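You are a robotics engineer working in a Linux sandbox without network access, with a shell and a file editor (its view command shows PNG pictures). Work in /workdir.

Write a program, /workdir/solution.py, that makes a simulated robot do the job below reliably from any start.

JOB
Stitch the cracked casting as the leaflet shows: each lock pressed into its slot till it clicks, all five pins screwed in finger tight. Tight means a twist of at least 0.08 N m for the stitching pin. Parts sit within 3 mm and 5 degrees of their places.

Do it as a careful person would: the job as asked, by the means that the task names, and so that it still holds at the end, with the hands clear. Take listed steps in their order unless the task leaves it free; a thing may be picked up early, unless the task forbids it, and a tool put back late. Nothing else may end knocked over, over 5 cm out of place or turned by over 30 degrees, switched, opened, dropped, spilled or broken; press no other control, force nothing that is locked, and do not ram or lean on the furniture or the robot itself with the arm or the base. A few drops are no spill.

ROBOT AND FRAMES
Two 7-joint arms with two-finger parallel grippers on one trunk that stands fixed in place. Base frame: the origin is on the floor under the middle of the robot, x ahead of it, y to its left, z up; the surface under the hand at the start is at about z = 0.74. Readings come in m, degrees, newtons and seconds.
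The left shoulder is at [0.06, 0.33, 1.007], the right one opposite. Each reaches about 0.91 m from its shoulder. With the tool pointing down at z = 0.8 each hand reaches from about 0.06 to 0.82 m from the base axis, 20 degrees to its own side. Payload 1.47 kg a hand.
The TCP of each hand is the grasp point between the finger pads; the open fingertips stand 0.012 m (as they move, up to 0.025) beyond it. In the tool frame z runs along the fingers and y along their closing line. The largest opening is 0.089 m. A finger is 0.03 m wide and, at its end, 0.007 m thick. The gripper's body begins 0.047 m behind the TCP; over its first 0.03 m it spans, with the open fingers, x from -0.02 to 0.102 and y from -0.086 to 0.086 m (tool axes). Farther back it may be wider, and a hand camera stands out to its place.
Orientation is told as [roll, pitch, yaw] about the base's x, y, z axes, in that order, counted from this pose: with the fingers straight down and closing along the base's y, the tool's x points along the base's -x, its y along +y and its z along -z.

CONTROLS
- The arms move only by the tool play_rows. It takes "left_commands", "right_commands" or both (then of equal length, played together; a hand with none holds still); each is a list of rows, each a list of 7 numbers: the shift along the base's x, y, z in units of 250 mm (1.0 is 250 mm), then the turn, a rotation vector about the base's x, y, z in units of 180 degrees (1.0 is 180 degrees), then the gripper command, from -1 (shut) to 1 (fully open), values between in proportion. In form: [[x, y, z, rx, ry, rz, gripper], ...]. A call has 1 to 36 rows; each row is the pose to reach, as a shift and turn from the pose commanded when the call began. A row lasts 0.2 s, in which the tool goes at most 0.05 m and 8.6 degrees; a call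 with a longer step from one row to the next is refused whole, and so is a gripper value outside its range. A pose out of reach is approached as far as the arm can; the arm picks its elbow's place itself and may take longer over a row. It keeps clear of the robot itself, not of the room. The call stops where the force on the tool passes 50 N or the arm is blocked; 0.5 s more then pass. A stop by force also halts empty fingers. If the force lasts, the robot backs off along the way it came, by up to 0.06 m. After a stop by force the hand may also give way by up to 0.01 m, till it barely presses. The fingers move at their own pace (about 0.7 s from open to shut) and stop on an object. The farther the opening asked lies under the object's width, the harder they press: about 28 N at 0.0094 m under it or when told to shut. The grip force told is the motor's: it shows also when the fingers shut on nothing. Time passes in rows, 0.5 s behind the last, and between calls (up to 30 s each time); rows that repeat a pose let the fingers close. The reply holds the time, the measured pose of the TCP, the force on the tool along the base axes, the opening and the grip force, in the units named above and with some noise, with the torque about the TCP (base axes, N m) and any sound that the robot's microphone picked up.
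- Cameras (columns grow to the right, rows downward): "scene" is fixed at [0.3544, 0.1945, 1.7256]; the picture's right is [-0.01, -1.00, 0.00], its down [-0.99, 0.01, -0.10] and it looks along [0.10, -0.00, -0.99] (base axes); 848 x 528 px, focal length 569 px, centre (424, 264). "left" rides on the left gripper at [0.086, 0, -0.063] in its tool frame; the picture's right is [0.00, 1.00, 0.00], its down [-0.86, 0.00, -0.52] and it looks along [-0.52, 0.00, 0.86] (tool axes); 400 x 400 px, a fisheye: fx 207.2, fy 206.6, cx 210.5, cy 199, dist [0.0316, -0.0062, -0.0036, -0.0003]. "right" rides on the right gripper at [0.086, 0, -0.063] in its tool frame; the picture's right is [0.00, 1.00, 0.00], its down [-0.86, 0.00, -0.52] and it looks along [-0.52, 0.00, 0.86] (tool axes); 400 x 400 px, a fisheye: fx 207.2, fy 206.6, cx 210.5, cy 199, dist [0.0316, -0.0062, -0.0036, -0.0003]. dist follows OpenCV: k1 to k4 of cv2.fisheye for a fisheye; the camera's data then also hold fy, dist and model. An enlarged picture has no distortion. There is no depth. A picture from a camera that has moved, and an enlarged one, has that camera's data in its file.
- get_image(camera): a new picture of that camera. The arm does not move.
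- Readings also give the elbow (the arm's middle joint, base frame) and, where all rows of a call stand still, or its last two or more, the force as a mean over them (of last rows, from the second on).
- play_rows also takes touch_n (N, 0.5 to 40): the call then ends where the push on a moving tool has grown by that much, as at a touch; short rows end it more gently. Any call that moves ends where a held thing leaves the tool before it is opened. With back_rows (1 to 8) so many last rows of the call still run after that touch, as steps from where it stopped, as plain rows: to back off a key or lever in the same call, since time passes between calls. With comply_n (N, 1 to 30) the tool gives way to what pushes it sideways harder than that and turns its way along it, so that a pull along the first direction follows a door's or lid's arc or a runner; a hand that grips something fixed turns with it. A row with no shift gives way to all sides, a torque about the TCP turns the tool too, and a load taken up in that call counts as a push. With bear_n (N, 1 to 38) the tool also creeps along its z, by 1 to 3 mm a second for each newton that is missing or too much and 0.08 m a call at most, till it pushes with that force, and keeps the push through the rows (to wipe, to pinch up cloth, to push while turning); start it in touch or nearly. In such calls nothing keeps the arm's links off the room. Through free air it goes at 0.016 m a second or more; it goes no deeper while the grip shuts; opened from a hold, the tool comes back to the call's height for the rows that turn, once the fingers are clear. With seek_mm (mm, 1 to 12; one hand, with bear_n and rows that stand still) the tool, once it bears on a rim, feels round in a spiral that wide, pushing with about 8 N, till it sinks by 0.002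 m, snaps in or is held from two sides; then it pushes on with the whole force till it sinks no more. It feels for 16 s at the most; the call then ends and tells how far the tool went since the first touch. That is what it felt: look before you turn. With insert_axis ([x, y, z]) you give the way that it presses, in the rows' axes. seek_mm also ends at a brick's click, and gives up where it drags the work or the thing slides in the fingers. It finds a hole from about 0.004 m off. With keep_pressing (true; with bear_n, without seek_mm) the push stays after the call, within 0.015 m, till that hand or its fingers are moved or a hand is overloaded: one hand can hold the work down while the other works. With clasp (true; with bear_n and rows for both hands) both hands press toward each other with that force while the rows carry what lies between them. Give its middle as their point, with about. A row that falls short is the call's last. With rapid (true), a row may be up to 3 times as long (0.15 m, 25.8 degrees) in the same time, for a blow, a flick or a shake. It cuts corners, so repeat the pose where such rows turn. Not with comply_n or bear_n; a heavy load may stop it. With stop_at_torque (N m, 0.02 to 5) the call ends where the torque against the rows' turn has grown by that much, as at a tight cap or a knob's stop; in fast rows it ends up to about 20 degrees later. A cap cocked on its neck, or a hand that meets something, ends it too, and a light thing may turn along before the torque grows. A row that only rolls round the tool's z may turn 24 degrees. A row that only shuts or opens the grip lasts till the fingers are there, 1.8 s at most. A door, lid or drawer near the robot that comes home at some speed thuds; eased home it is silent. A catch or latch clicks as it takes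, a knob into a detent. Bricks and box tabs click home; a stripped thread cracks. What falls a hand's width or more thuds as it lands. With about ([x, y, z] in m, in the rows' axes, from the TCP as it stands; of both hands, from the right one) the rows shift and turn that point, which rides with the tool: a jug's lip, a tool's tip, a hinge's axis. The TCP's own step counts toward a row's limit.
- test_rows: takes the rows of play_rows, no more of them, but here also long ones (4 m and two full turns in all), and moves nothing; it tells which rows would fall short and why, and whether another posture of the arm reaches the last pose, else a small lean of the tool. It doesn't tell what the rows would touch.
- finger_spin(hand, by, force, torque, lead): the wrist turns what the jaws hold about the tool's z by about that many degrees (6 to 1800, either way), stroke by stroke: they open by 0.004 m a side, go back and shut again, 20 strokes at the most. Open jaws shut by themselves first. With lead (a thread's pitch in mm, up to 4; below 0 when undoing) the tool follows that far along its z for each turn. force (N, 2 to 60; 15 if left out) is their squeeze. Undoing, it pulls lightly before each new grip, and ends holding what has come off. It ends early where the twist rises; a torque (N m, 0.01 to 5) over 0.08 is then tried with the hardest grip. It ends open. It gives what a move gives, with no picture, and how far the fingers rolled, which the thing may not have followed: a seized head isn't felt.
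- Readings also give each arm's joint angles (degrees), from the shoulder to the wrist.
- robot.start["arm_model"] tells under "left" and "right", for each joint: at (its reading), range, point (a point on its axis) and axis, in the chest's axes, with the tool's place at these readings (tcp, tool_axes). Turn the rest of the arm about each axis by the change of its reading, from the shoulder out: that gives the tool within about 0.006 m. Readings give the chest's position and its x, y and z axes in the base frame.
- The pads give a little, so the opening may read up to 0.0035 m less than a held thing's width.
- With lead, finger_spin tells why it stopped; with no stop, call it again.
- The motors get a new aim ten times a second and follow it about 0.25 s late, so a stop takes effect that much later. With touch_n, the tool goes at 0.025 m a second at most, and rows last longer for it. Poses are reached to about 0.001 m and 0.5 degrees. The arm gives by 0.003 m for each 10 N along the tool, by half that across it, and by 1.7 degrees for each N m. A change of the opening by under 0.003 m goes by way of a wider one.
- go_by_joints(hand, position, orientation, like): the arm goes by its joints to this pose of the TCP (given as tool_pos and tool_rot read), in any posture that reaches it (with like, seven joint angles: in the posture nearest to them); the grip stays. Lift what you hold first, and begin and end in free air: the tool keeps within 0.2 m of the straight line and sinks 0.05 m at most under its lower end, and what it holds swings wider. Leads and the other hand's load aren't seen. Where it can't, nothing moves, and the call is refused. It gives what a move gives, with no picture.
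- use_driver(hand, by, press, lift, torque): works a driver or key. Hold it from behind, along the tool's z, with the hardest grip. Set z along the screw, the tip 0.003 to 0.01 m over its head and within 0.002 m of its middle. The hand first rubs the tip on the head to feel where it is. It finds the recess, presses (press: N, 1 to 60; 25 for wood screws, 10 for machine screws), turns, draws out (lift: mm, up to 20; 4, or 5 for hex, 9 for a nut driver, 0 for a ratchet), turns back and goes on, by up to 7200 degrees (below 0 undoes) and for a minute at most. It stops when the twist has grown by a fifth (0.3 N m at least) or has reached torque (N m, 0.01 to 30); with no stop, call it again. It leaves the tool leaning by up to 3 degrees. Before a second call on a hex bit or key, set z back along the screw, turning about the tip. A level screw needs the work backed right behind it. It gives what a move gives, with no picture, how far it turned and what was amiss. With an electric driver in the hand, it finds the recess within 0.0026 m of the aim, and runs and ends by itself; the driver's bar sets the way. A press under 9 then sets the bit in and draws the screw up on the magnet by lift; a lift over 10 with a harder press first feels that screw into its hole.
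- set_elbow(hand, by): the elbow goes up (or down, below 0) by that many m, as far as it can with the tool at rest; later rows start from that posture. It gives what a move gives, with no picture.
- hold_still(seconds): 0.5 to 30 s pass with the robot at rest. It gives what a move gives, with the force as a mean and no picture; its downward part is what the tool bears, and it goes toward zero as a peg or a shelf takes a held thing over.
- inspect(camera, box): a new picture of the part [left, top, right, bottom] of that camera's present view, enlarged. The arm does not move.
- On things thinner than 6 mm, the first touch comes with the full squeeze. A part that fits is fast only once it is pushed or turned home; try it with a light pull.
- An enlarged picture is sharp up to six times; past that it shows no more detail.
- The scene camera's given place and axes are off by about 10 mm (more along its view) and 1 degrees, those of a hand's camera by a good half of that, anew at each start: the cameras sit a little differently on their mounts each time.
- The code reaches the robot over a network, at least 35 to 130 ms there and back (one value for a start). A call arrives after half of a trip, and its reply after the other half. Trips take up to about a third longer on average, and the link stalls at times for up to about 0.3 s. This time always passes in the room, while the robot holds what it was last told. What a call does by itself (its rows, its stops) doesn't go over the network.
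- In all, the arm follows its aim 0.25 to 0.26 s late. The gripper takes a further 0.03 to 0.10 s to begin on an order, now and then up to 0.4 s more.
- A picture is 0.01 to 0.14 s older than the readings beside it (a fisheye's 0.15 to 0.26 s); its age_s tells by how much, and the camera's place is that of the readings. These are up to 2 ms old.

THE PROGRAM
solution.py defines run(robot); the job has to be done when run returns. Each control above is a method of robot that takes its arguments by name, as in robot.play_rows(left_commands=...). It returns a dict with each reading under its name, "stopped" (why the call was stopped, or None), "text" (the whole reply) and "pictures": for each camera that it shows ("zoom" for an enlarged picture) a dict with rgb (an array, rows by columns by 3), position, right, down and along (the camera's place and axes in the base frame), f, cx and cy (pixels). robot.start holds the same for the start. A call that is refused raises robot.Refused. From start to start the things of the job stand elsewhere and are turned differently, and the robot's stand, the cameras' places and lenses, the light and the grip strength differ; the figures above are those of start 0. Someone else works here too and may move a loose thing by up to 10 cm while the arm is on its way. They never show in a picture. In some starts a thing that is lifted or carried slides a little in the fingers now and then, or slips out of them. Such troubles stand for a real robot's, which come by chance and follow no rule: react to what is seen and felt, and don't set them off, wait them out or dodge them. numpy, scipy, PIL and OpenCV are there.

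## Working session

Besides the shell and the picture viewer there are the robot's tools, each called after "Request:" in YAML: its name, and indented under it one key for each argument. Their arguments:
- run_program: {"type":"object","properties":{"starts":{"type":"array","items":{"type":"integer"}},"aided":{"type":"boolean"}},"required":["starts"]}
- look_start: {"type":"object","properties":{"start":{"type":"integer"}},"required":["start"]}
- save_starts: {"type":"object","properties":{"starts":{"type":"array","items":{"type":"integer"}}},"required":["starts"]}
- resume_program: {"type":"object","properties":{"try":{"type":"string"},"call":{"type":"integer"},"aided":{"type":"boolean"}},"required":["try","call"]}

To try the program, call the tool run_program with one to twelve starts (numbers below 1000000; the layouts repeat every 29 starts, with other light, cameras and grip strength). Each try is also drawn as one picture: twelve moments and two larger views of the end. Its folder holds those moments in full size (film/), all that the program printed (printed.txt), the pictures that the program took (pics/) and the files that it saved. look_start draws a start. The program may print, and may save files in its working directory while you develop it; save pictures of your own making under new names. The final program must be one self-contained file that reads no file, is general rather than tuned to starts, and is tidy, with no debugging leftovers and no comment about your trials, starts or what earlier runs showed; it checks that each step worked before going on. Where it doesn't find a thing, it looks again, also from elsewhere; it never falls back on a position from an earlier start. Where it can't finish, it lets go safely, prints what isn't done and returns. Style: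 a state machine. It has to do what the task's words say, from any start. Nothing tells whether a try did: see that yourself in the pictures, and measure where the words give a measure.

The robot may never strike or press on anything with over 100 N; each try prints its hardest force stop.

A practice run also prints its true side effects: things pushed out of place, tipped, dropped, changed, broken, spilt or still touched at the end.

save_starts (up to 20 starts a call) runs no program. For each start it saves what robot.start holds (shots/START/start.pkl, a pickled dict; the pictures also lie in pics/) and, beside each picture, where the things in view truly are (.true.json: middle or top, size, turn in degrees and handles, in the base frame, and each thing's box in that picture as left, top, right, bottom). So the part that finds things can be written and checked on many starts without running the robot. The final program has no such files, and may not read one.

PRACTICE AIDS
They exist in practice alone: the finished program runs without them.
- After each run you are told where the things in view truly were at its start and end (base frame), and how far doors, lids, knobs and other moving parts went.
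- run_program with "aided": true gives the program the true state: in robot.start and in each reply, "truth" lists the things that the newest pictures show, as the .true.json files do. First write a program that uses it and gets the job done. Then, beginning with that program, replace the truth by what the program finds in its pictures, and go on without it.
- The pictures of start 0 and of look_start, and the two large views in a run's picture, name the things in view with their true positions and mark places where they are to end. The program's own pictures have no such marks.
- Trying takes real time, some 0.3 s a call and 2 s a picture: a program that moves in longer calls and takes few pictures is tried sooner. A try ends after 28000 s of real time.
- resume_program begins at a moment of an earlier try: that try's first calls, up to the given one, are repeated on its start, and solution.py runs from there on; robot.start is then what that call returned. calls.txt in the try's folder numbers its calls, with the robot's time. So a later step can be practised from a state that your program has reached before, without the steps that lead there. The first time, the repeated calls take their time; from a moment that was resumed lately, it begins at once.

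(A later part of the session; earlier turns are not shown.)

```bash
cd /workdir; cat src/a_head.py src/b_geom.py src/c_view.py src/d_casting.py
```

```text
"""Stitch a cracked casting: press in six locks, then screw in five pins finger tight.

Everything is found with the hand cameras, which are first calibrated on the casting.
Lengths are in metres and angles in degrees; a pose is a 4 x 4 matrix in the base frame.
"""
import math
from collections import Counter, namedtuple
from enum import Enum, auto
from functools import lru_cache
from itertools import compress, product

import cv2
import numpy as np
from scipy import ndimage
from scipy.optimize import least_squares
from scipy.spatial.transform import Rotation

TABLE = 0.74
SHOULDER = (0.06, 0.33, 1.007)
ARM_LENGTH, WRIST_BACK, WRIST_OFFSET = 0.649, 0.247, 0.076
ROLL_LIMIT = 165.0  # of the last joint
PLAIN_POSTURE = [0, -20, 0, 130, 0, 70, 0]  # joint angles with the elbow up and the wrist bent down
ARM_GIVE = (0.00015, 0.00015, 0.0003)  # m per N with the tool upright
ROW_SHIFT, ROW_TURN, ROW_ROLL, ROWS_MAX = 0.043, 7.5, 23.0, 36
OPENING_MAX, FINGER_HALF_WIDTH = 0.089, 0.015
HOVER = 0.065  # how far over a grip the hand looks at a part

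# The casting's frame lies in the middle of its top, with x along the slots.
CASTING_HEIGHT = 0.026
PLATE_HALF = (0.058, 0.130)
LUGS_HALF = (0.072, 0.105, 0.005)
SLOTS = ((7, -0.004, 0.063), (7, -0.002, 0.021), (5, -0.011, 0.105),  # lobes, x, y in the leaflet's order
         (5, 0.011, -0.021), (3, 0.006, -0.063), (3, 0.004, -0.105))
HOLES = ((-0.007, 0.084), (-0.004, 0.042), (0.005, 0.0), (0.010, -0.042), (0.004, -0.084))
SLOT_RADIUS, SLOT_DEPTH = 0.0053, 0.009
HOLE_RADIUS, HOLE_MOUTH = 0.0048, 0.005  # a pin drops so far before its thread takes

LOBE_RADIUS, LOBE_PITCH, WEB_HALF, LOCK_HEIGHT = 0.005, 0.011, 0.002, 0.016
LEAD_IN = 0.001  # the height of the narrower step along a lock's bottom
PIN_TIP = 0.031  # from the middle of a pin's head to its tip
HEAD_HALF, HEAD_FLATS = 0.0075, 0.0125
THREAD_PITCH, THREAD_TRAVEL = 0.0015, 0.009
TIGHT_TORQUE = 0.15  # N m: well over the 0.08 asked for, and still within what fingers pass on
TROUBLES_MAX = 50

MAT_BLUE = 0.17  # (blue - red) / (blue + red) of the mat
RACK_HALF = (0.084, 0.040, 0.009)
LEAFLET_SLOPE, LEAFLET_FACE, LEAFLET_HALF_WIDTH = 65.0, 0.30, 0.21


# ---------------------------------------------------------------------------- geometry

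UP = np.array([0.0, 0.0, 1.0])
TOOL_DOWN = np.diag([-1.0, 1.0, -1.0])


def turn(vector):
    """Rotation matrix of a rotation vector in degrees."""
    return Rotation.from_rotvec(vector, degrees=True).as_matrix()


def turn_between(start, end):
    """Rotation vector (base axes, degrees) that takes one pose's axes to another's."""
    return Rotation.from_matrix(end[:3, :3] @ start[:3, :3].T).as_rotvec(degrees=True)


def pose(position, axes=np.eye(3)):
    result = np.eye(4)
    result[:3, :3], result[:3, 3] = axes, position
    return result


def inverse(frame):
    return pose(-frame[:3, 3] @ frame[:3, :3], frame[:3, :3].T)


def shifted(frame, shift):
    return pose(frame[:3, 3] + shift, frame[:3, :3])


def moved(frame, change):
    """The pose after a shift (change[:3]) and a turn (change[3:]) in base axes."""
    return pose(frame[:3, 3] + change[:3], turn(change[3:6]) @ frame[:3, :3])


def nudged(frame, change):
    """The pose after a shift (change[:3]) and a turn (change[3:]) in its own axes."""
    return frame @ pose(change[:3], turn(change[3:6]))


def apply(frame, points):
    return np.asarray(points) @ frame[:3, :3].T + frame[:3, 3]


def unit(vector):
    return vector / np.maximum(np.linalg.norm(vector, axis=-1, keepdims=True), 1e-12)


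def distance(a, b):
    """Distance between the origins of two poses."""
    return float(np.linalg.norm(a[:3, 3] - b[:3, 3]))


def heading(vector):
    return math.degrees(math.atan2(vector[1], vector[0]))


def wrap(angle, period=360.0):
    return (angle + period / 2) % period - period / 2


def angle_between(a, b):
    return math.degrees(math.acos(np.clip(unit(a) @ unit(b), -1, 1)))


def tool_axes(yaw, pitch=0.0, bank=0.0):
    """Tool axes. A pitch above 0 lifts the camera's side; the bank is the slope of the closing line."""
    return Rotation.from_euler("yxz", [pitch, bank, yaw], degrees=True).as_matrix() @ TOOL_DOWN


def tool_yaw(tool):
    return heading(tool[:3, 1]) - 90.0


def tool_lean(tool):
    return angle_between(tool[:3, 2], -UP)


def ring(radius, z, count=24, x=0.0, phase=0.0):
    a = np.radians(phase + np.arange(count) * 360.0 / count)
    return np.c_[x + radius * np.cos(a), radius * np.sin(a), np.full(count, z)]


def corners(xs, ys, zs):
    return np.array(list(product(xs, ys, zs)), float)


def grid(radius, step):
    """Level offsets that fill a disc."""
    steps = np.arange(-int(radius / step), int(radius / step) + 1) * step
    offsets = corners(steps, steps, [0.0])
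    return offsets[np.linalg.norm(offsets, axis=1) <= radius]


class Box(namedtuple("Box", "frame half")):
    def distances(self, points):
        """Distance of each point from the box, below 0 inside it."""
        beyond = np.abs((points - self.frame[:3, 3]) @ self.frame[:3, :3]) - self.half
        return np.linalg.norm(np.maximum(beyond, 0), axis=-1) + np.minimum(beyond.max(-1), 0)

    @property
    def top(self):
        return self.frame[2, 3] + np.abs(self.frame[2, :3]) @ self.half

    def spans(self, points, margin=0.0):
        """Whether each point lies over or under this level box."""
        return np.all(np.abs((points - self.frame[:3, 3]) @ self.frame[:3, :2]) < np.add(self.half[:2], margin), -1)


# ---------------------------------------------------------------------------- shapes

def fingertip(opening):
    """How far the fingertips stand beyond the TCP."""
    return float(np.interp(opening, [0, 0.03, 0.045, 0.06, 0.075, 0.089],
                           [0.0245, 0.0243, 0.023, 0.0208, 0.0168, 0.012]))


def taper(front, back, spacing):
    """Points on the skin of a block between two rectangles, each given as (xs, ys, z)."""
    ends = np.array([corners(xs, ys, [z]).reshape(2, 2, 3) for xs, ys, z in (front, back)])
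    for axis in range(3):
        count = math.ceil(np.linalg.norm(np.diff(ends, axis=axis), axis=-1).max() / spacing) + 1
        ends = np.linspace(ends.take(0, axis), ends.take(1, axis), count, axis=axis)
    skin = np.ones(ends.shape[:3], bool)
    skin[1:-1, 1:-1, 1:-1] = False
    return ends[skin]


@lru_cache(maxsize=None)
def gripper_pieces(opening_mm):
    """The gripper as convex pieces (tool axes): those of the fingers, and those behind them."""
    inner, tip = opening_mm / 2000, fingertip(opening_mm / 1000)
    knuckle_y = np.interp(opening_mm, [0, 12, 30, 60, 89], [0.052, 0.057, 0.065, 0.077, 0.086])
    knuckle_z = np.interp(opening_mm, [0, 12, 30, 60, 89], [-0.032, -0.035, -0.042, -0.051, -0.064])
    pad, plate, link = (-FINGER_HALF_WIDTH, FINGER_HALF_WIDTH), (-0.011, 0.011), (-0.014, 0.014)
    finger = [taper((pad, (inner, inner + 0.007), tip), (pad, (inner, inner + 0.007), tip - 0.045), 0.004),
              taper((plate, (inner + 0.007, inner + 0.014), tip - 0.011),
                    (plate, (inner + 0.007, inner + 0.014), tip - 0.045), 0.007)]
    linkage = [taper((link, (inner + 0.002, inner + 0.020), tip - 0.036),
                     (link, (min(inner, 0.03), knuckle_y), knuckle_z), 0.009),
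               taper((link, (0.03, knuckle_y), knuckle_z), (link, (0.03, 0.05), -0.095), 0.012)]
    body = [taper(((-0.025, 0.025), (-0.05, 0.05), -0.044), ((-0.038, 0.038), (-0.047, 0.047), -0.145), 0.013),
            taper(((-0.058, -0.03), (-0.022, 0.022), -0.076), ((-0.058, -0.03), (-0.022, 0.022), -0.12), 0.013),
            taper(((0.073, 0.098), (-0.014, 0.014), -0.063), ((0.06, 0.108), (-0.014, 0.014), -0.09), 0.012),
            taper(((-0.045, 0.045), (-0.045, 0.045), -0.145), ((-0.06, 0.06), (-0.06, 0.06), -0.30), 0.03)]
    return finger + [p * [1, -1, 1] for p in finger], body + linkage + [p * [1, -1, 1] for p in linkage]


class Shape:
    """A kind of part: its convex pieces, the rim of its bright top if any, and the ways it can come to rest."""

    def __init__(self, name, pieces, top_rim, upright, toppled):
        self.name, self.pieces, self.top_rim = name, pieces, top_rim
        self.colour = "steel" if name == "pin" else "gold"
        self.skin = np.vstack(pieces)
        self.upright = upright
        self.rests = upright + toppled
        low, high = self.skin.min(0), self.skin.max(0)
        self.middle, self.half = (low + high) / 2, (high - low) / 2
        self.foot, self.radius = np.array([0, 0, low[2]]), float(np.linalg.norm(self.half))

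    def rest_height(self, axes):
        """Height of the origin over the surface that the part rests on."""
        return -float((self.skin @ axes[2]).min())

    def box(self, frame):
        return Box(frame @ pose(self.middle), self.half)


def lobe_places(lobes):
    return (np.arange(lobes) - (lobes - 1) / 2) * LOBE_PITCH


def lobed_rim(lobes, radius, centre):
    """Points on the level rim of a row of lobes, beside their outward directions."""
    around, rim = ring(1.0, 0.0, 36), []
    for i, offset in enumerate(lobe_places(lobes)):
        ends = ((i == 0) & (around[:, 0] < 0.5)) | ((i == lobes - 1) & (around[:, 0] > -0.5))
        outward = around[(np.abs(around[:, 1]) > 0.62) | ends]
        rim.append(np.c_[np.add(centre, [offset, 0, 0]) + radius * outward, outward])
    return np.vstack(rim)


def lock_shape(name, lobes):
    """A lock, with its origin in its middle and x along it."""
    xs, top = lobe_places(lobes), LOCK_HEIGHT / 2
    profile = ((LOBE_RADIUS - LEAD_IN / 2, -top), (LOBE_RADIUS, LEAD_IN - top), (LOBE_RADIUS, top))
    pieces = [np.vstack([ring(radius, z, 20, x) for radius, z in profile]) for x in xs]
    pieces.append(corners(xs[[0, -1]], (-WEB_HALF, WEB_HALF), (-top, top)))
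    upright = [turn([0, 0, yaw]) for yaw in range(0, 180, 10)]
    toppled = [axes @ turn([90, 0, 0]) for axes in upright]
    return Shape(name, pieces, lobed_rim(lobes, LOBE_RADIUS, [0, 0, top]), upright, toppled)


def pin_shape():
    """A pin, with its origin in the middle of its head, z towards its top and y across two flats."""
    corner = HEAD_FLATS / math.sqrt(3)
    profiles = ([(0.004, 0.0), (0.0044, 0.001), (0.005, 0.0187), (0.0029, 0.0203)], [(0.0029, 0.02), (0.0029, 0.024)])
    pieces = [np.vstack([ring(radius, z - PIN_TIP, 20) for radius, z in profile]) for profile in profiles]
    pieces.append(np.vstack([ring(corner, -HEAD_HALF, 6), ring(corner, HEAD_HALF, 6)]))
    toppled = [turn([0, 0, yaw]) @ turn([lean, 0, 0])
               for lean, step in ((30, 30), (58, 20), (90, 15)) for yaw in range(0, 360, step)]
    return Shape("pin", pieces, None, [np.eye(3)], toppled)


LOCKS = {7: lock_shape("long lock", 7), 5: lock_shape("medium lock", 5), 3: lock_shape("short lock", 3)}
PIN = pin_shape()


class Seat(namedtuple("Seat", "name shape x y")):
    """A slot or a hole of the casting."""

    @property
    def rim(self):
        lobes, radius = (1, HOLE_RADIUS) if self.shape is PIN else (len(self.shape.pieces) - 1, SLOT_RADIUS)
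        return lobed_rim(lobes, radius, [self.x, self.y, 0])

    @property
    def depth(self):
        """How deep a part goes in before it has to be pressed or screwed."""
        return HOLE_MOUTH if self.shape is PIN else SLOT_DEPTH

    @property
    def home_depth(self):
        return self.depth + THREAD_TRAVEL * (self.shape is PIN)

    def frame(self, casting, depth):
        """The pose of its part when that is so deep in it."""
        return casting @ pose([self.x, self.y, self.shape.rest_height(np.eye(3)) - depth])


SEATS = ([Seat(f"{LOCKS[lobes].name} {i % 2 + 1}", LOCKS[lobes], x, y) for i, (lobes, x, y) in enumerate(SLOTS)]
         + [Seat(f"pin {i + 1}", PIN, x, y) for i, (x, y) in enumerate(HOLES)])


# ---------------------------------------------------------------------------- pictures

def background(image, size):
    """An image less all that is smaller than size (pixels)."""
    step = max(size // 8, 1)
    coarse = ndimage.median_filter(image[step // 2::step, step // 2::step], 2 * size // step + 1, mode="mirror")
    return cv2.resize(coarse, image.shape[::-1])


class Lens:
    """What is known of a hand's camera: its pose on the tool, the doubt in that, and its colour balance."""

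    def __init__(self, picture, tool):
        axes = Rotation.from_matrix(np.c_[picture["right"], picture["down"], picture["along"]]).as_matrix()
        self.given = self.mount = inverse(tool) @ pose(picture["position"], axes)
        self.doubt, self.gains, self.calibrated = 0.012, np.ones(3), False


class View:
    """A picture of a hand's camera, taken with the tool at this pose and the fingers this far apart."""

    def __init__(self, picture, lens, tool, opening):
        self.picture, self.lens, self.tool, self.opening = picture, lens, tool, opening
        self.focal = np.array([picture["f"], picture.get("fy", picture["f"])], float)
        self.centre = np.array([picture["cx"], picture["cy"]], float) - 0.5
        self.dist = picture.get("dist")
        self.cache = {}

    @property
    def camera(self):
        return self.tool @ self.lens.mount

    def project(self, points, camera=None):
        camera = self.camera if camera is None else camera
        local = (np.asarray(points) - camera[:3, 3]) @ camera[:3, :3]
        if self.dist is None:
            return local[..., :2] / np.maximum(local[..., 2:], 1e-3) * self.focal + self.centre
        off_axis = np.hypot(local[..., :1], local[..., 1:2]) + 1e-12
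        theta = np.minimum(np.arctan2(off_axis, local[..., 2:]), 1.5)
        return local[..., :2] * (self.bend(theta) / off_axis) * self.focal + self.centre

    def bend(self, theta):
        return theta * np.polyval([*self.dist[::-1], 1.0], theta * theta)

    def scale(self, point):
        """Pixels per metre at a point."""
        return self.focal[0] / np.linalg.norm(point - self.camera[:3, 3])

    def sample(self, image, pixels):
        """The image's values at these pixels, 0 outside it."""
        spots = np.asarray(pixels, np.float32).reshape(-1, 2)
        padded = np.resize(spots, (math.ceil(max(len(spots), 1) / 1024), 1024, 2))
        return cv2.remap(image, padded, None, cv2.INTER_LINEAR).ravel()[:len(spots)].reshape(pixels.shape[:-1])

    def cover(self, pieces, frame):
        """Mask of the pixels that convex pieces cover."""
        mask, camera = np.zeros(self.picture["rgb"].shape[:2], np.uint8), self.camera
        for piece in pieces:
            points = apply(frame, piece)
            points = points[(points - camera[:3, 3]) @ camera[:3, 2] > 0.01]
            if len(points) > 2:
                hull = cv2.convexHull((16 * self.project(points)).round().astype(np.int32))
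                cv2.fillConvexPoly(mask, hull, 1, shift=4)
        return mask

    def layer(self, name):
        """One of the images that are worked out from the picture (see the layer_ methods)."""
        if name not in self.cache:
            self.cache[name] = getattr(self, "layer_" + name)().astype(np.float32)
< truncated lines 355-377 >
...g + 10)

    def layer_slot_edge(self):
        green = self.layer("rgb")[1]
        return -green / max(np.percentile(green, 75), 20.0)

    def layer_glare(self):
        """1 where the light is mirrored so brightly that gold looks white, down to -1."""
        return np.clip((self.layer("rgb")[:2].min(0) - 215) / 25, -1, 1)

    def layer_gold_edge(self):
        r, g, b = self.layer("rgb")
        return np.maximum((np.minimum(r, 1.25 * g) - b) / (0.5 * (r + b) + 60), 0.8 * self.layer("glare") - 0.4)

    def layer_steel_edge(self):
        return -np.log(self.layer("rgb").max(0) + 12)

    def layer_mat(self):
        """1 where a pixel looks like the mat, down to -1 where it does not; so too the next layers."""
        return np.clip(4 * self.layer("blue") / MAT_BLUE - 2.2, -1, 1)

    def layer_wood(self):
        return np.clip((-0.1 - self.layer("blue")) / 0.1, -1, 1)

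    def layer_gold(self):
        warm = (-0.07 - self.layer("blue")) / 0.08
        yellow = (0.155 - self.layer("red")) / 0.025
        return self.evidence(np.maximum(np.minimum(warm, yellow), 0.65 * self.layer("glare") - 0.35))

    def layer_steel(self):
        brightest, blue = self.layer("rgb").max(0), self.layer("blue")
        size = 2 * round(0.012 * self.focal[0] / (self.camera[2, 3] - TABLE)) + 1
        around = cv2.morphologyEx(brightest, cv2.MORPH_CLOSE, np.ones((size, size), np.uint8))
        unlike = MAT_BLUE - blue
        if self.dist is None:
            around = np.minimum(around, 1.2 * background(brightest, size))
            unlike = np.abs(blue - background(blue, size))
        light = brightest / (around + 1)
        neutral = np.minimum(blue + 0.10, 0.09 - self.layer("red")) / 0.04
        dark = ((0.5 if self.dist is None else 0.62) - light) / 0.1
        grey = np.minimum((unlike - 0.32 * MAT_BLUE) / 0.03, (0.85 - light) / 0.1)
        return self.evidence(np.minimum(np.maximum(dark, grey), neutral))

    def evidence(self, likeness):
        """Only the bare mat rules a part out in full: any other thing might hide it."""
        return np.clip(likeness, -0.75 - 0.25 * self.layer("mat"), 1) * self.layer("clear")


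class Outline(namedtuple("Outline", "view points normals where layer least")):
    """Points of a model's outline (model axes) near the place where, with their outward normals in one view."""

    def edges(self, pixels, reach):
        """Offset along each normal to the best edge within reach (pixels), and its weight."""
        step = max(0.5, reach / 12)
        span, count = math.ceil(max(1.0, step) / step), math.ceil(reach / step)
        offsets = np.arange(-count - span - 1, count + span + 2) * step
        spots = np.clip(pixels[:, None] + offsets[:, None] * self.normals[:, None],
                        0, np.array(self.view.layer("clear").shape[::-1]) - 1)
        profile = self.view.sample(self.view.layer(self.layer), spots)
        drop, offsets = profile[:, :-2 * span] - profile[:, 2 * span:], offsets[span + 1:-span - 1]
        before, middle, after = drop[:, :-2], drop[:, 1:-1], drop[:, 2:]
        peak = (middle >= before) & (middle > after) & (middle > 0)
        merit = np.where(peak, middle * np.exp(-0.5 * (offsets / reach) ** 2), 0)
        rows, best = np.arange(len(pixels)), merit.argmax(1)
        a, b, c = before[rows, best], middle[rows, best], after[rows, best]
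        found = offsets[best] + step * 0.5 * (a - c) / np.minimum(a - 2 * b + c, -1e-9)
        weight = np.clip(b / self.least - 0.5, 0, 1) * (merit[rows, best] > 0)
        return np.where(weight > 0, found, 0.0), weight


def rim_outline(view, frame, rim):
    """Outline of a rim on the top of a thing at this pose."""
    points, outward = np.hsplit(rim, 2)
    pixels = view.project(apply(frame, points))
    along = view.project(apply(frame, points + 1e-4 * np.cross(UP, outward))) - pixels
    normals = unit(np.c_[-along[:, 1], along[:, 0]])
    seen = view.sample(view.layer("clear"), pixels) > 0.9
    return Outline(view, points[seen], normals[seen], frame[:3, 3], "slot_edge", 0.08)


def silhouette(view, shape, frame, above=-1.0):
    """Outline of a part at this pose, as far as it is higher than above."""
    hulls = []
    for piece in shape.pieces:
        pixels = view.project(apply(frame, piece))
        order = cv2.convexHull(pixels.astype(np.float32), returnPoints=False)[:, 0]
        sides = np.roll(pixels[order], -1, 0) - pixels[order]
        hulls.append((piece[order], pixels[order], sides, unit(np.c_[sides[:, 1], -sides[:, 0]])))
    gap = max(0.0006 * view.scale(frame[:3, 3]), 0.7)
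    points, normals = [], []
    for i, (vertices, pixels, sides, outward) in enumerate(hulls):
        run = np.r_[0, np.cumsum(np.linalg.norm(sides, axis=1))]
        at = np.arange(gap / 2, run[-1], gap)
        side = np.searchsorted(run, at, "right") - 1
        share = ((at - run[side]) / (run[side + 1] - run[side]))[:, None]
        spots = pixels[side] + share * sides[side]
        on_model = vertices[side] + share * (np.roll(vertices, -1, 0) - vertices)[side]
        keep = (view.sample(view.layer("clear"), spots) > 0.9) & (apply(frame, on_model)[:, 2] > above)
        for j, (_, other, _, other_outward) in enumerate(hulls):
            if j != i:
                keep &= (spots @ other_outward.T - np.sum(other * other_outward, 1)).max(1) > 0.3
        points.append(on_model[keep])
        normals.append(outward[side][keep])
    if shape.top_rim is not None and frame[2, 2] > 0.7:
        top = rim_outline(view, frame, shape.top_rim)
        points.append(top.points)
        normals.append(top.normals)
    return Outline(view, np.vstack(points), np.vstack(normals), frame[:3, 3], shape.colour + "_edge", 0.06)


def fit_edges(outlines_of, pixels_of, spread, reaches, start=None):
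    """Fit parameters so that model outlines lie on the pictures' edges, looking ever less far for them.

    spread is how far from 0 each parameter is believed to be (0 holds it). Returns the
    parameters and, for each outline, the share of its points that lie on an edge.
    """
    spread = np.array(spread, float)
    values, free = np.zeros(len(spread)) if start is None else np.array(start), np.flatnonzero(spread)
    for reach in reaches:
        slopes, gaps, weights = [], [], []
        for outline in outlines_of(values):
            if len(outline.points) >= 8:
                pixels, scale = pixels_of(values, outline), outline.view.scale(outline.where)
                offsets, weight = outline.edges(pixels, max(reach * scale, 1.5))
                trials = [values + 0.01 * spread * (np.arange(len(spread)) == i) for i in free]
                slopes.append(np.array([np.sum((pixels_of(trial, outline) - pixels) * outline.normals, 1)
                                        for trial in trials]).T / (0.01 * scale))
                gaps.append(offsets / scale)
                weights.append(weight)
        if not slopes:
            break
        slopes, gaps, weights = np.vstack(slopes), np.concatenate(gaps), np.concatenate(weights)
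        step = np.zeros(len(free))
        for softness in (1.0, 0.5, 0.25, 0.15, 0.15):
            trust = weights / (1 + ((gaps - slopes @ step) / (softness * reach)) ** 2) / (0.6 * reach) ** 2
            step = np.linalg.solve(slopes.T @ (slopes * trust[:, None]) + np.eye(len(free)),
                                   slopes.T @ (gaps * trust) - values[free] / spread[free])
        values[free] += step * spread[free]
    support = []
    for outline in outlines_of(values):
        if len(outline.points) < 8:
            support.append(0.0)
            continue
        tolerance = max(0.0004 * outline.view.scale(outline.where), 0.7)
        offsets, weight = outline.edges(pixels_of(values, outline), 3 * tolerance)
        support.append(float(np.mean(weight * (np.abs(offsets) < tolerance))))
    return values, support


# ---------------------------------------------------------------------------- finding the casting

def level_grid(centre, radius, step):
    """Square grid of points on a level plane, with x growing along its columns and y along its rows."""
    steps = np.arange(-round(radius / step), round(radius / step) + 1) * step
    return centre + np.stack([*np.meshgrid(steps, steps), np.zeros((len(steps), len(steps)))], -1)


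@lru_cache(maxsize=None)
def casting_template(yaw, step):
    """The pattern of slots and holes from above, and the mask of the plate round it."""
    points = level_grid(np.zeros(3), 0.14, step) @ turn([0, 0, yaw])
    centres = [(x + offset, y) for lobes, x, y in SLOTS for offset in lobe_places(lobes)] + list(HOLES)
    nearest = np.linalg.norm(points[:, :, None, :2] - np.array(centres), axis=-1).min(-1)
    pattern = np.clip((SLOT_RADIUS - nearest) / step + 0.5, 0, 1)
    plate = np.all(np.abs(points[..., :2]) < np.array(PLATE_HALF) - 0.005, -1)
    return np.float32(pattern), np.uint8(plate)


def match_casting(view, centre, radius, yaws, step):
    """Where the casting seems to be in one view, at the height of centre, and how well it matches."""
    points = level_grid(centre, radius + 0.14, step)
    warmth = np.clip(np.maximum(view.layer("red") - 0.03, -0.1 - view.layer("blue")), 0, 0.22)
    picture = view.sample(warmth * view.layer("clear"), view.project(points))
    picture[::2, ::2] += 0.01
    best = (-1.0, None)
    for yaw in yaws:
        pattern, plate = casting_template(round(yaw), step)
        scores = np.nan_to_num(cv2.matchTemplate(picture, pattern, cv2.TM_CCOEFF_NORMED, mask=plate), posinf=0)
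        _, score, _, (column, row) = cv2.minMaxLoc(scores)
        if score > best[0]:
            best = (score, pose(points[row + len(plate) // 2, column + len(plate) // 2], turn([0, 0, round(yaw)])))
    return best


def match_casting_near(view, casting, radius):
    """As match_casting, for a camera whose height is in doubt, near an expected pose."""
    yaws = heading(casting[:3, 0]) + np.arange(-4, 5, 2)
    return max((match_casting(view, casting[:3, 3] + UP * rise, radius, yaws, 0.002)
                for rise in np.arange(-0.018, 0.02, 0.006)), key=lambda match: match[0])


def balance_colours(lens, views, castings):
    """Set the camera's gains so that the casting's plate comes out grey."""
    plate = corners(np.linspace(-0.045, 0.045, 10), np.linspace(-0.12, 0.12, 25), [0])
    samples = []
    for view, casting in zip(views, castings):
        pixels = view.project(apply(casting, plate))
        seen = view.sample(view.layer("clear"), pixels) > 0.9
        colours = np.array([view.sample(np.float32(view.picture["rgb"][..., i]), pixels[seen]) for i in range(3)]).T
        samples.append((colours / (colours.mean(1, keepdims=True) + 1))[colours.max(1) < 245])
    if sum(map(len, samples)) > 20:
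        gains = 1 / np.median(np.vstack(samples), 0)
        lens.gains = gains / gains.mean()
    for view in views:
        view.cache.clear()


def casting_marks(view, casting, filled, others=()):
    """Two outlines in the casting's axes: the rims of its empty seats, and the locks in the filled ones.

    others lists shape and pose of further parts that may hide them.
    """
    def merged(outlines, hidden):
        points, normals = np.vstack([o.points for o in outlines]), np.vstack([o.normals for o in outlines])
        hidden = np.float32(cv2.dilate(hidden, np.ones((9, 9), np.uint8)))
        seen = view.sample(hidden, view.project(apply(casting, points))) < 0.1
        return outlines[0]._replace(points=points[seen], normals=normals[seen], where=casting[:3, 3])

    hidden = view.cover([], casting)
    for shape, frame in [*others, *((PIN, seat.frame(casting, seat.depth)) for seat in filled if seat.shape is PIN)]:
        hidden |= view.cover(shape.pieces, frame)
    locks, covered = [], hidden.copy()
    for seat in filled:
        if seat.shape is not PIN:
            frame = seat.frame(casting, seat.depth)
            outline = silhouette(view, seat.shape, frame, casting[2, 3] + 0.0015)
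            locks.append(outline._replace(points=apply(inverse(casting) @ frame, outline.points)))
            covered |= view.cover(seat.shape.pieces, frame)
    rims = [rim_outline(view, casting, seat.rim) for seat in SEATS if seat not in filled]
    return [merged(outlines, mask) for outlines, mask in ((rims, covered), (locks, hidden)) if outlines]


def calibrate(lens, views, casting, casting_doubt, filled=()):
    """Fit the camera's mount and the casting's pose to views of the casting; None if they do not agree."""
    spread = np.r_[[0.008] * 3, [0.8] * 3, casting_doubt, casting_doubt, 0, 0, 0, 200 * casting_doubt]
    matches = [(view, *match_casting_near(view, casting, 0.04)) for view in views]
    matches = [(view, seeming) for view, score, seeming in matches if score > 0.3]
    if len(matches) < 2:
        return None
    marks = corners((-0.03, 0.03), (-0.06, 0.06), [0])
    seen = [view.project(apply(seeming, marks)) for view, seeming in matches]

    def project(values, view, points):
        return view.project(apply(moved(casting, values[6:]), points), view.tool @ nudged(lens.given, values[:6]))

    def misses(shares):
        return np.concatenate([shares] + [(project(shares * spread, view, marks) - pixels).ravel()
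                                          / (0.001 * view.scale(casting[:3, 3]))
                                          for (view, _), pixels in zip(matches, seen)])

    def outlines(values):
        lens.mount = nudged(lens.given, values[:6])
        return [max(casting_marks(view, moved(casting, values[6:]), filled), key=lambda outline: len(outline.points))
                for view, _ in matches]

    before = lens.mount
    values, support = fit_edges(outlines, lambda values, outline: project(values, outline.view, outline.points),
                                spread, (0.004, 0.003, 0.002, 0.002, 0.001, 0.001, 0.0006, 0.0006),
                                least_squares(misses, np.zeros(12), loss="soft_l1").x * spread)
    if sum(share > 0.6 for share in support) < max(2, 0.6 * len(support)):
        lens.mount = before
        return None
    lens.doubt, lens.calibrated = 0.0008, True
    balance_colours(lens, views, [moved(casting, values[6:])] * len(views))
    return moved(casting, values[6:])


def refit_casting(view, casting, filled, others):
    """The casting's pose as this view shows it, near the one expected; None if it is not there."""
    marks = casting_marks(view, casting, filled, others)
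    values, support = fit_edges(lambda values: marks,
                                lambda values, outline: view.project(apply(moved(casting, values), outline.points)),
                                (0.002, 0.002, 0, 0, 0, 0.3), (0.004, 0.003, 0.002, 0.001, 0.0006, 0.0006))
    counts = [len(outline.points) for outline in marks]
    if sum(counts) < 30:
        return casting
    return moved(casting, values) if np.dot(support, counts) > 0.5 * sum(counts) else None
```

```bash
cd /workdir; sed -n 58,100p src/c_view.py; cat src/e_parts.py src/f_bench.py
```

```text
        """Mask of the pixels that convex pieces cover."""
        mask, camera = np.zeros(self.picture["rgb"].shape[:2], np.uint8), self.camera
        for piece in pieces:
            points = apply(frame, piece)
            points = points[(points - camera[:3, 3]) @ camera[:3, 2] > 0.01]
            if len(points) > 2:
                hull = cv2.convexHull((16 * self.project(points)).round().astype(np.int32))
                cv2.fillConvexPoly(mask, hull, 1, shift=4)
        return mask

    def layer(self, name):
        """One of the images that are worked out from the picture (see the layer_ methods)."""
        if name not in self.cache:
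            self.cache[name] = getattr(self, "layer_" + name)().astype(np.float32)
        return self.cache[name]

    def layer_rgb(self):
        smooth = cv2.GaussianBlur(np.float32(self.picture["rgb"]), (0, 0), 1.0 if self.dist is None else 0.6)
        return np.moveaxis(smooth * self.lens.gains, 2, 0)

    def layer_clear(self):
        """1 where the picture shows the room, 0 on the robot's own hand and outside the lens."""
        fingers, behind = gripper_pieces(round(1000 * self.opening))
        hidden = self.cover(fingers + behind[:1] + behind[4:], self.tool)
        if self.dist is not None:
            rows, columns = np.indices(hidden.shape)
            hidden[np.hypot(columns - self.centre[0], rows - self.centre[1]) > 1.02 * self.focal[0]] = 1
        rim = 2 * math.ceil(self.lens.doubt * self.focal[0] / 0.11) + 1
        return 1 - cv2.dilate(hidden, np.ones((rim, rim), np.uint8), borderValue=1)

    def layer_blue(self):
        r, _, b = self.layer("rgb")
        return (b - r) / (b + r + 10)

    def layer_red(self):
        r, g, _ = self.layer("rgb")
        return (r - g) / (r + g + 10)

    def layer_slot_edge(self):
        green = self.layer("rgb")[1]
        return -green / max(np.percentile(green, 75), 20.0)

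    def layer_glare(self):


# ---------------------------------------------------------------------------- finding the parts

class Sighting(namedtuple("Sighting", "shape frame area likeness support")):
    """A part's pose, with how much of its colour it explains, how pure that is, and how well its edges fit."""

    @property
    def sure(self):
        return self.likeness > 0.3 and self.support > 0.5

    @property
    def middle(self):
        return apply(self.frame, self.shape.middle)

    @property
    def stands_on_mat(self):
        return self.frame[2, 2] > 0.999 and abs(self.middle[2] - self.shape.half[2] - TABLE) < 0.0015


def judge(shape, frame, views, evidence, support):
    """The sighting of a part at this pose; evidence holds a likeness image for each view."""
    total = covered = 0.0
    for view, likeness in zip(views, evidence):
        mask = view.cover(shape.pieces, frame) * view.layer("clear")
        total += float(np.sum(mask * likeness)) / view.focal.prod()
        covered += float(mask.sum()) / view.focal.prod()
    support = [share for share in support if share > 0] or [0.0]
    return Sighting(shape, frame, total, total / max(covered, 1e-4), float(np.mean(support)))


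def fit_part(shape, frame, views, spread, yaw=0.0, above=-1.0):
    """Refine a part's pose on its edges. spread is for a shift and a turn in level axes of this yaw."""
    axes = turn([0, 0, yaw])

    def trial(values):
        return moved(frame, np.r_[axes @ values[:3], axes @ values[3:]])

    values, support = fit_edges(lambda values: [silhouette(view, shape, trial(values), above) for view in views],
                                lambda values, outline: outline.view.project(apply(trial(values), outline.points)),
                                spread, (0.003, 0.002, 0.0012, 0.0008, 0.0006))
    return trial(values), support


def fit_resting(shape, frame, views, evidence):
    """The best sighting near a pose in which the part keeps its height and its lean."""
    starts = [frame] if shape is not PIN else [frame, frame @ pose(np.zeros(3), turn([0, 0, 30]))]
    fits = [fit_part(shape, start, views, (0.003, 0.003, 0.0003, 0, 0, 20)) for start in starts]
    frame, support = max(fits, key=lambda fit: sum(fit[1]))
    return judge(shape, frame, views, evidence, support)


def fill(view, likeness, shape, frame, shifts):
    """How much of the likeness image a part would cover, shifted by each of these from its pose."""
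    step = max(1, round(0.0022 * view.scale(frame[:3, 3])))
    rows, columns = np.nonzero(view.cover(shape.pieces, frame)[::step, ::step])
    offsets = view.project(frame[:3, 3] + shifts) - view.project(frame[:3, 3])
    return view.sample(likeness, offsets[:, None] + step * np.c_[columns, rows]).sum(1) * step ** 2 / view.focal.prod()


def guess_poses(shapes, views, evidence, centre, radius, levels):
    """The few shapes and resting poses round centre that best cover the parts' colour in all views."""
    smooth = [cv2.GaussianBlur(likeness, (0, 0), 0.0007 * view.scale(centre))
              for view, likeness in zip(views, evidence)]
    shifts, guesses = grid(radius, 0.002), []
    for shape, level in product(shapes, levels):
        for index, axes in enumerate(shape.rests):
            frame = pose(np.r_[centre[:2] - (axes @ shape.middle)[:2], level + shape.rest_height(axes)], axes)
            areas = sum(fill(view, likeness, shape, frame, shifts) for view, likeness in zip(views, smooth))
            favour = 1.25 if index < len(shape.upright) else 1.0
            guesses.append((favour * areas.max(), shape, shifted(frame, shifts[areas.argmax()])))
    guesses.sort(key=lambda guess: -guess[0])
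    chosen = []
    for area, shape, frame in guesses:
        if area > max(0.6 * guesses[0][0], 0) and len(chosen) < 6 and all(
                kind is not shape or distance(frame, other) > 0.008 or np.linalg.norm(turn_between(frame, other)) > 25
                for kind, other in chosen):
            chosen.append((shape, frame))
    return chosen


def right_way_up(part, view):
    """A lock that lies on its side, with its z set away from the step along its bottom."""
    xs = np.arange(-part.shape.half[0], part.shape.half[0], 0.0002)[5:-5]
    aside = np.abs(xs[:, None] - lobe_places(len(part.shape.pieces) - 1)).min(1)
    ys = np.sign(part.frame[2, 1]) * np.sqrt(np.maximum(LOBE_RADIUS ** 2 - aside ** 2, WEB_HALF ** 2))
    zs = np.outer([1, -1], LOCK_HEIGHT / 2 - LEAD_IN * np.array([0.7, 1.1, 1.5, 1.9]))
    points = np.stack(np.broadcast_arrays(xs[:, None, None], ys[:, None, None], zs), -1)
    shades = view.sample(view.layer("rgb")[1], view.project(apply(part.frame, points)))
    at_top, at_bottom = np.abs(np.diff(shades)).mean((0, 2))
    return part if at_bottom > at_top else part._replace(frame=nudged(part.frame, [0, 0, 0, 180, 0, 0]))


def fit_freely(part, views, evidence):
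    """A sighting refined in all six freedoms, where that fits clearly better: the part may lean on something."""
    if part.support > 0.65:
        return part
    level = unit(np.cross(UP, part.frame[:3, part.shape.half.argmax()]))
    fits = [fit_part(part.shape, moved(part.frame, np.r_[UP * abs(tilt) / 3000, tilt * level]), views,
                     (0.003, 0.003, 0.004, 15, 15, 15)) for tilt in (0, 12, -12, 25, -25)]
    frame, support = max(fits, key=lambda fit: sum(fit[1]))
    return judge(part.shape, frame, views, evidence, support) if np.mean(support) > part.support + 0.12 else part


def locate(guesses, views, evidence, possible):
    """The possible sighting, near one of these shapes and poses, that best explains the views; or None."""
    sightings = sorted((fit_resting(shape, frame, views, evidence) for shape, frame in guesses),
                       key=lambda sighting: -sighting.area * (0.1 + sighting.support))
    if len(views) > 1:
        sightings = [fit_freely(sighting, views, evidence) for sighting in sightings[:2]]
    best = max(filter(possible, sightings), key=lambda sighting: sighting.area * (0.1 + sighting.support), default=None)
    if best is not None and best.shape is not PIN and abs(best.frame[2, 1]) > 0.7:
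        return right_way_up(best, max(views, key=lambda view: view.scale(best.middle)))
    return best


def best_fit(shape, starts, views, spread, yaw=0.0, above=-1.0):
    """The best sighting that fits from any of these poses."""
    evidence = [view.layer(shape.colour) for view in views]
    fits = [fit_part(shape, start, views, spread, yaw, above) for start in starts]
    return max((judge(shape, frame, views, evidence, support) for frame, support in fits),
               key=lambda sighting: sighting.support + 0.5 * sighting.likeness)


def locate_held(shape, frame, view, suspect):
    """A part between the fingers, which may have slid or swung in their plane from the pose expected."""
    yaw, (across, spin) = tool_yaw(view.tool), (0.0, 8) if shape is PIN else (0.001, 0.5)
    unmoved = best_fit(shape, [frame], [view], (0.003, across, 0, 0, 0.4, spin), yaw)
    if unmoved.support > (0.75 if suspect else 0.55):
        return unmoved
    axes = turn([0, 0, yaw])
    starts = [moved(frame, np.r_[axes @ [along, 0, 0], axes @ [0, swing, 0]])
              for along, swing in product((-0.01, -0.005, 0, 0.005, 0.01), (-24, -12, 0, 12, 24))]
    slid = best_fit(shape, starts, [view], (0.004, across, 0.002, 0, 10, spin), yaw)
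    return slid if slid.support > unmoved.support + 0.15 else unmoved


def locate_seated(seat, casting, view):
    """The part in a seat, at whatever depth."""
    spins = (0, 20, 40) if seat.shape is PIN else (0,)
    starts = [seat.frame(casting, depth) @ pose(np.zeros(3), turn([0, 0, spin]))
              for depth, spin in product(np.arange(seat.home_depth, 0.002, -0.0045), spins)]
    spread = (0.0003, 0.0003, 0.004, 0, 0, 15 if seat.shape is PIN else 0.5)
    return best_fit(seat.shape, starts, [view], spread, above=casting[2, 3] + 0.0015)


# ---------------------------------------------------------------------------- the work place

def from_above(views, layer, points):
    """A layer at these points, mainly from the views that look most steeply at them; 0 where none shows them."""
    total, weights = 0.0, 1e-5
    for view in views:
        pixels = view.project(points)
        weight = view.sample(view.layer("clear"), pixels) * unit(view.camera[:3, 3] - points)[..., 2] ** 10
        total, weights = total + weight * view.sample(view.layer(layer), pixels), weights + weight
    return np.float32(total / weights)


def match_block(image, points, half, yaws, allowed):
    """The score and pose of the rectangle that is best set off from its surroundings in an image of points."""
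    best = (0.0, None)
    around = level_grid(np.zeros(3), math.hypot(*half) + 0.02, points[0, 1, 0] - points[0, 0, 0])
    for yaw in yaws:
        beyond = (np.abs(around @ turn([0, 0, yaw]))[..., :2] - half).max(-1)
        inside, band = beyond < 0, (beyond >= 0) & (beyond < 0.016)
        scores = cv2.filter2D(image, -1, inside / inside.sum() - band / band.sum()) * allowed / 2
        if scores.max() > best[0]:
            best = (scores.max(), pose(points.reshape(-1, 3)[scores.argmax()], turn([0, 0, yaw])))
    return best


class Bench:
    """What is known of the work place: its large things, the loose parts, and the parts in their seats."""

    def __init__(self):
        self.casting = self.mat = self.rack = self.leaflet = None
        self.views = []  # the wide views that the map is made of
        self.loose, self.doubted = [], []  # sightings, and places where one was not borne out
        self.filled, self.done = set(), set()  # seats with a part in them, and those where it is home

    def map_out(self, view):
        """Find the mat, the foot of the leaflet and the rack, with the help of one more wide view."""
        views = self.views = self.views[:7] + [view]
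        plane = pose([*self.casting[:2, 3], TABLE], self.casting[:3, :3])
        local = level_grid(np.zeros(3), 0.6, 0.004)
        points = apply(plane, local)
        mat = from_above(views, "mat", points)
        labels, count = ndimage.label(ndimage.binary_opening(mat > 0, iterations=2))
        if not count:
            return
        spots = local[labels == 1 + np.bincount(labels.ravel())[1:].argmax()]
        low, high = spots.min(0), spots.max(0)
        if self.mat is not None:
            known = apply(inverse(plane) @ self.mat.frame, [-self.mat.half, self.mat.half])
            low, high = np.minimum(low, known.min(0)), np.maximum(high, known.max(0))
        self.mat = Box(plane @ pose((low + high) / 2), (high - low) / 2)

        behind = self.mat.spans(points, -0.02) & (points[..., 0] > self.casting[0, 3] + LUGS_HALF[0])
        ahead = -heading(plane[:3, 0])
        score, strip = match_block(-mat, local, (0.016, LEAFLET_HALF_WIDTH), ahead + np.arange(-25, 26), behind)
        if score > 0.3:
            self.leaflet = plane @ strip @ pose([-0.016, 0, 0])

        wood = from_above(views, "wood", points + UP * 2 * RACK_HALF[2]) * self.mat.spans(points)
        score, rack = match_block(wood, local, RACK_HALF[:2], range(0, 180, 3), self.mat.spans(points))
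        if score > 0.6:
            self.rack = Box(shifted(plane @ rack, UP * RACK_HALF[2]), np.array(RACK_HALF))

    def track_casting(self, view, held=()):
        """Follow the casting, which is not fixed, in a close view of it. Tells whether it is there."""
        casting = refit_casting(view, self.casting, self.filled,
                                [*held, *((part.shape, part.frame) for part in self.loose)])
        self.casting = self.casting if casting is None else casting
        return casting is not None

    def platforms(self):
        """The things that a part can lie on, besides the mat."""
        plate = Box(self.casting @ pose([0, 0, -CASTING_HEIGHT / 2]), np.array([*PLATE_HALF, CASTING_HEIGHT / 2]))
        return [plate] + ([] if self.rack is None else [self.rack])

    def leaflet_box(self):
        face = self.leaflet @ pose(np.zeros(3), turn([0, -LEAFLET_SLOPE, 0]))
        half = np.array([LEAFLET_FACE / 2, LEAFLET_HALF_WIDTH + 0.005, 0.07])
        return Box(face @ pose(half * [1, 0, -1]), half)

    def parts(self, without=()):
        """Shape and pose of each known part, but for these sightings and seats."""
        loose = [(part.shape, part.frame) for part in self.loose if not any(part is other for other in without)]
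        return loose + [(seat.shape, seat.frame(self.casting, seat.home_depth if seat in self.done else seat.depth))
                        for seat in self.filled if not any(seat is other for other in without)]

    def obstacles(self, without=()):
        """Boxes round all that stands on the table, what may stand beside the mat, and the wall behind it."""
        if self.casting is None:
            return []
        boxes = self.platforms() + [shape.box(frame) for shape, frame in self.parts(without)]
        boxes.append(Box(self.casting @ pose([0, 0, LUGS_HALF[2] - CASTING_HEIGHT]), np.array(LUGS_HALF)))
        if self.leaflet is not None:
            boxes.append(self.leaflet_box())
        if self.mat is not None and self.mat.half[1] > 0.33:
            boxes += [Box(self.mat.frame @ pose([0, side * (self.mat.half[1] + 0.24), 0]), np.array([0.6, 0.2, 0.055]))
                      for side in (-1, 1)]
        if self.mat is not None and self.mat.half[0] > 0.28:
            boxes.append(Box(self.mat.frame @ pose([self.mat.half[0] + 0.1, 0, 0]), np.array([0.1, 1.0, 1.0])))
        return boxes

    def levels(self, point, radius):
        """Heights of the surfaces on which a part near this point may rest."""
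        locks = [seat.shape.box(seat.frame(self.casting, seat.depth)) for seat in self.done if seat.shape is not PIN]
        tops = sorted({round(box.top, 3) for box in self.platforms() + locks if box.spans(point, radius)})
        return tops + [TABLE] * (not any(box.spans(point, -radius - 0.01) for box in self.platforms()))

    def evidence(self, view, colour, without=()):
        """A view's likeness to a colour, less what the other known parts explain."""
        known = np.zeros(view.layer(colour).shape, np.uint8)
        for shape, frame in self.parts(without):
            size = 2 * math.ceil(0.002 * view.scale(frame[:3, 3])) + 1
            known |= cv2.dilate(view.cover(shape.pieces, frame), np.ones((size, size), np.uint8))
        return np.where(known, np.minimum(view.layer(colour), 0), view.layer(colour))

    def spots(self, view, colour, thorough):
        """Places where a wide view shows this colour unexplained; on the casting and the mat's edge if thorough."""
        likeness = self.evidence(view, colour)
        if self.leaflet is not None:
            box = self.leaflet_box()
            skin = taper(*[((-box.half[0], box.half[0]), (-box.half[1], box.half[1]), z)
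                           for z in (-box.half[2], box.half[2] + 0.004)], 0.02)
            skin = apply(box.frame, skin)
            likeness = likeness * (1 - view.cover([skin[skin[:, 2] > TABLE - 0.005]], np.eye(4)))
        points = level_grid(np.array([*view.camera[:2, 3], TABLE + 0.015]), 1.15 * (view.camera[2, 3] - TABLE), 0.002)
        found = (view.sample(likeness, view.project(points)) > 0.3) & self.mat.spans(points, 0.01)
        labels, count = ndimage.label(ndimage.binary_closing(ndimage.binary_opening(found), iterations=2))
        blobs = [points[labels == label] for label in range(1, count + 1)]
        around = ring(0.045 if colour == "gold" else 0.02, 0.0)
        places = [blob.mean(0) for blob in blobs if 12 <= len(blob) <= 1500
                  and view.sample(view.layer("clear"), view.project(blob.mean(0) + around)).mean() > 0.85]
        plain = [self.mat.spans(place, -0.02) and not self.platforms()[0].spans(place, 0.008) for place in places]
        return [*compress(places, plain), *compress(places, np.logical_not(plain) & thorough)]

    def can_rest(self, part, without=()):
        """Whether a part could stay so: one that leans needs something to lean on."""
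        skin = apply(part.frame, part.shape.skin)
        if skin[:, 2].min() < TABLE - 0.002:
            return False
        if np.abs(part.frame[2, :3]).max() > 0.97 or (part.shape is PIN and abs(part.frame[2, 2]) < 0.25):
            return True
        return any(box.top > skin[:, 2].min() + 0.003 and box.distances(skin).min() < 0.008
                   for box in self.obstacles(without))

    def sight(self, colour, views, centre, radius, earlier=()):
        """The part of this colour that the views show round centre, or None. earlier holds its last sighting."""
        evidence = [self.evidence(view, colour, earlier) for view in views]
        shapes = [shape for shape in (PIN, *LOCKS.values()) if shape.colour == colour]
        guesses = guess_poses(shapes, views, evidence, centre, radius, self.levels(centre, radius))
        guesses += [(part.shape, part.frame) for part in earlier]
        return locate(guesses, views, evidence, lambda part: part.likeness > 0.3 and self.can_rest(part, earlier))

    def note(self, colour, view, spot, thorough):
        """Take note of the part, loose or in a seat, that a close view of a spot shows."""
        for seat in SEATS:
            if (seat not in self.filled and seat.shape.colour == colour
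                    and math.hypot(*(seat.frame(self.casting, 0)[:3, 3] - spot)[:2]) < 0.018):
                part = locate_seated(seat, self.casting, view)
                if part.sure and part.support > 0.7:
                    self.filled.add(seat)
                    return
        part = self.sight(colour, [view], spot, 0.022)
        if part is not None and all(np.linalg.norm(part.middle - other.middle) > 0.008 for other in self.loose):
            doubts = sum(np.linalg.norm(part.middle - place) < 0.015 for place in self.doubted)
            wanted = thorough and part.likeness > 0.6 and part.shape in self.missing()
            if part.support > (0.33 if wanted else 0.5) + 0.1 * doubts:
                self.loose.append(part)

    def missing(self):
        """How many parts of each shape are neither seated nor known to lie anywhere."""
        return (Counter(seat.shape for seat in SEATS if seat not in self.filled)
                - Counter(part.shape for part in self.loose))

    def forget(self, part):
        self.loose = [other for other in self.loose if other is not part]

    def forget_vanished(self, view):
        """Drop the loose parts in whose place a view shows the bare mat."""
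        for part in self.loose:
            mask = view.cover(part.shape.pieces, part.frame) * view.layer("clear") > 0
            if mask.sum() > 60 and np.mean(view.layer(part.shape.colour)[mask] < -0.9) > 0.75:
                self.forget(part)
```

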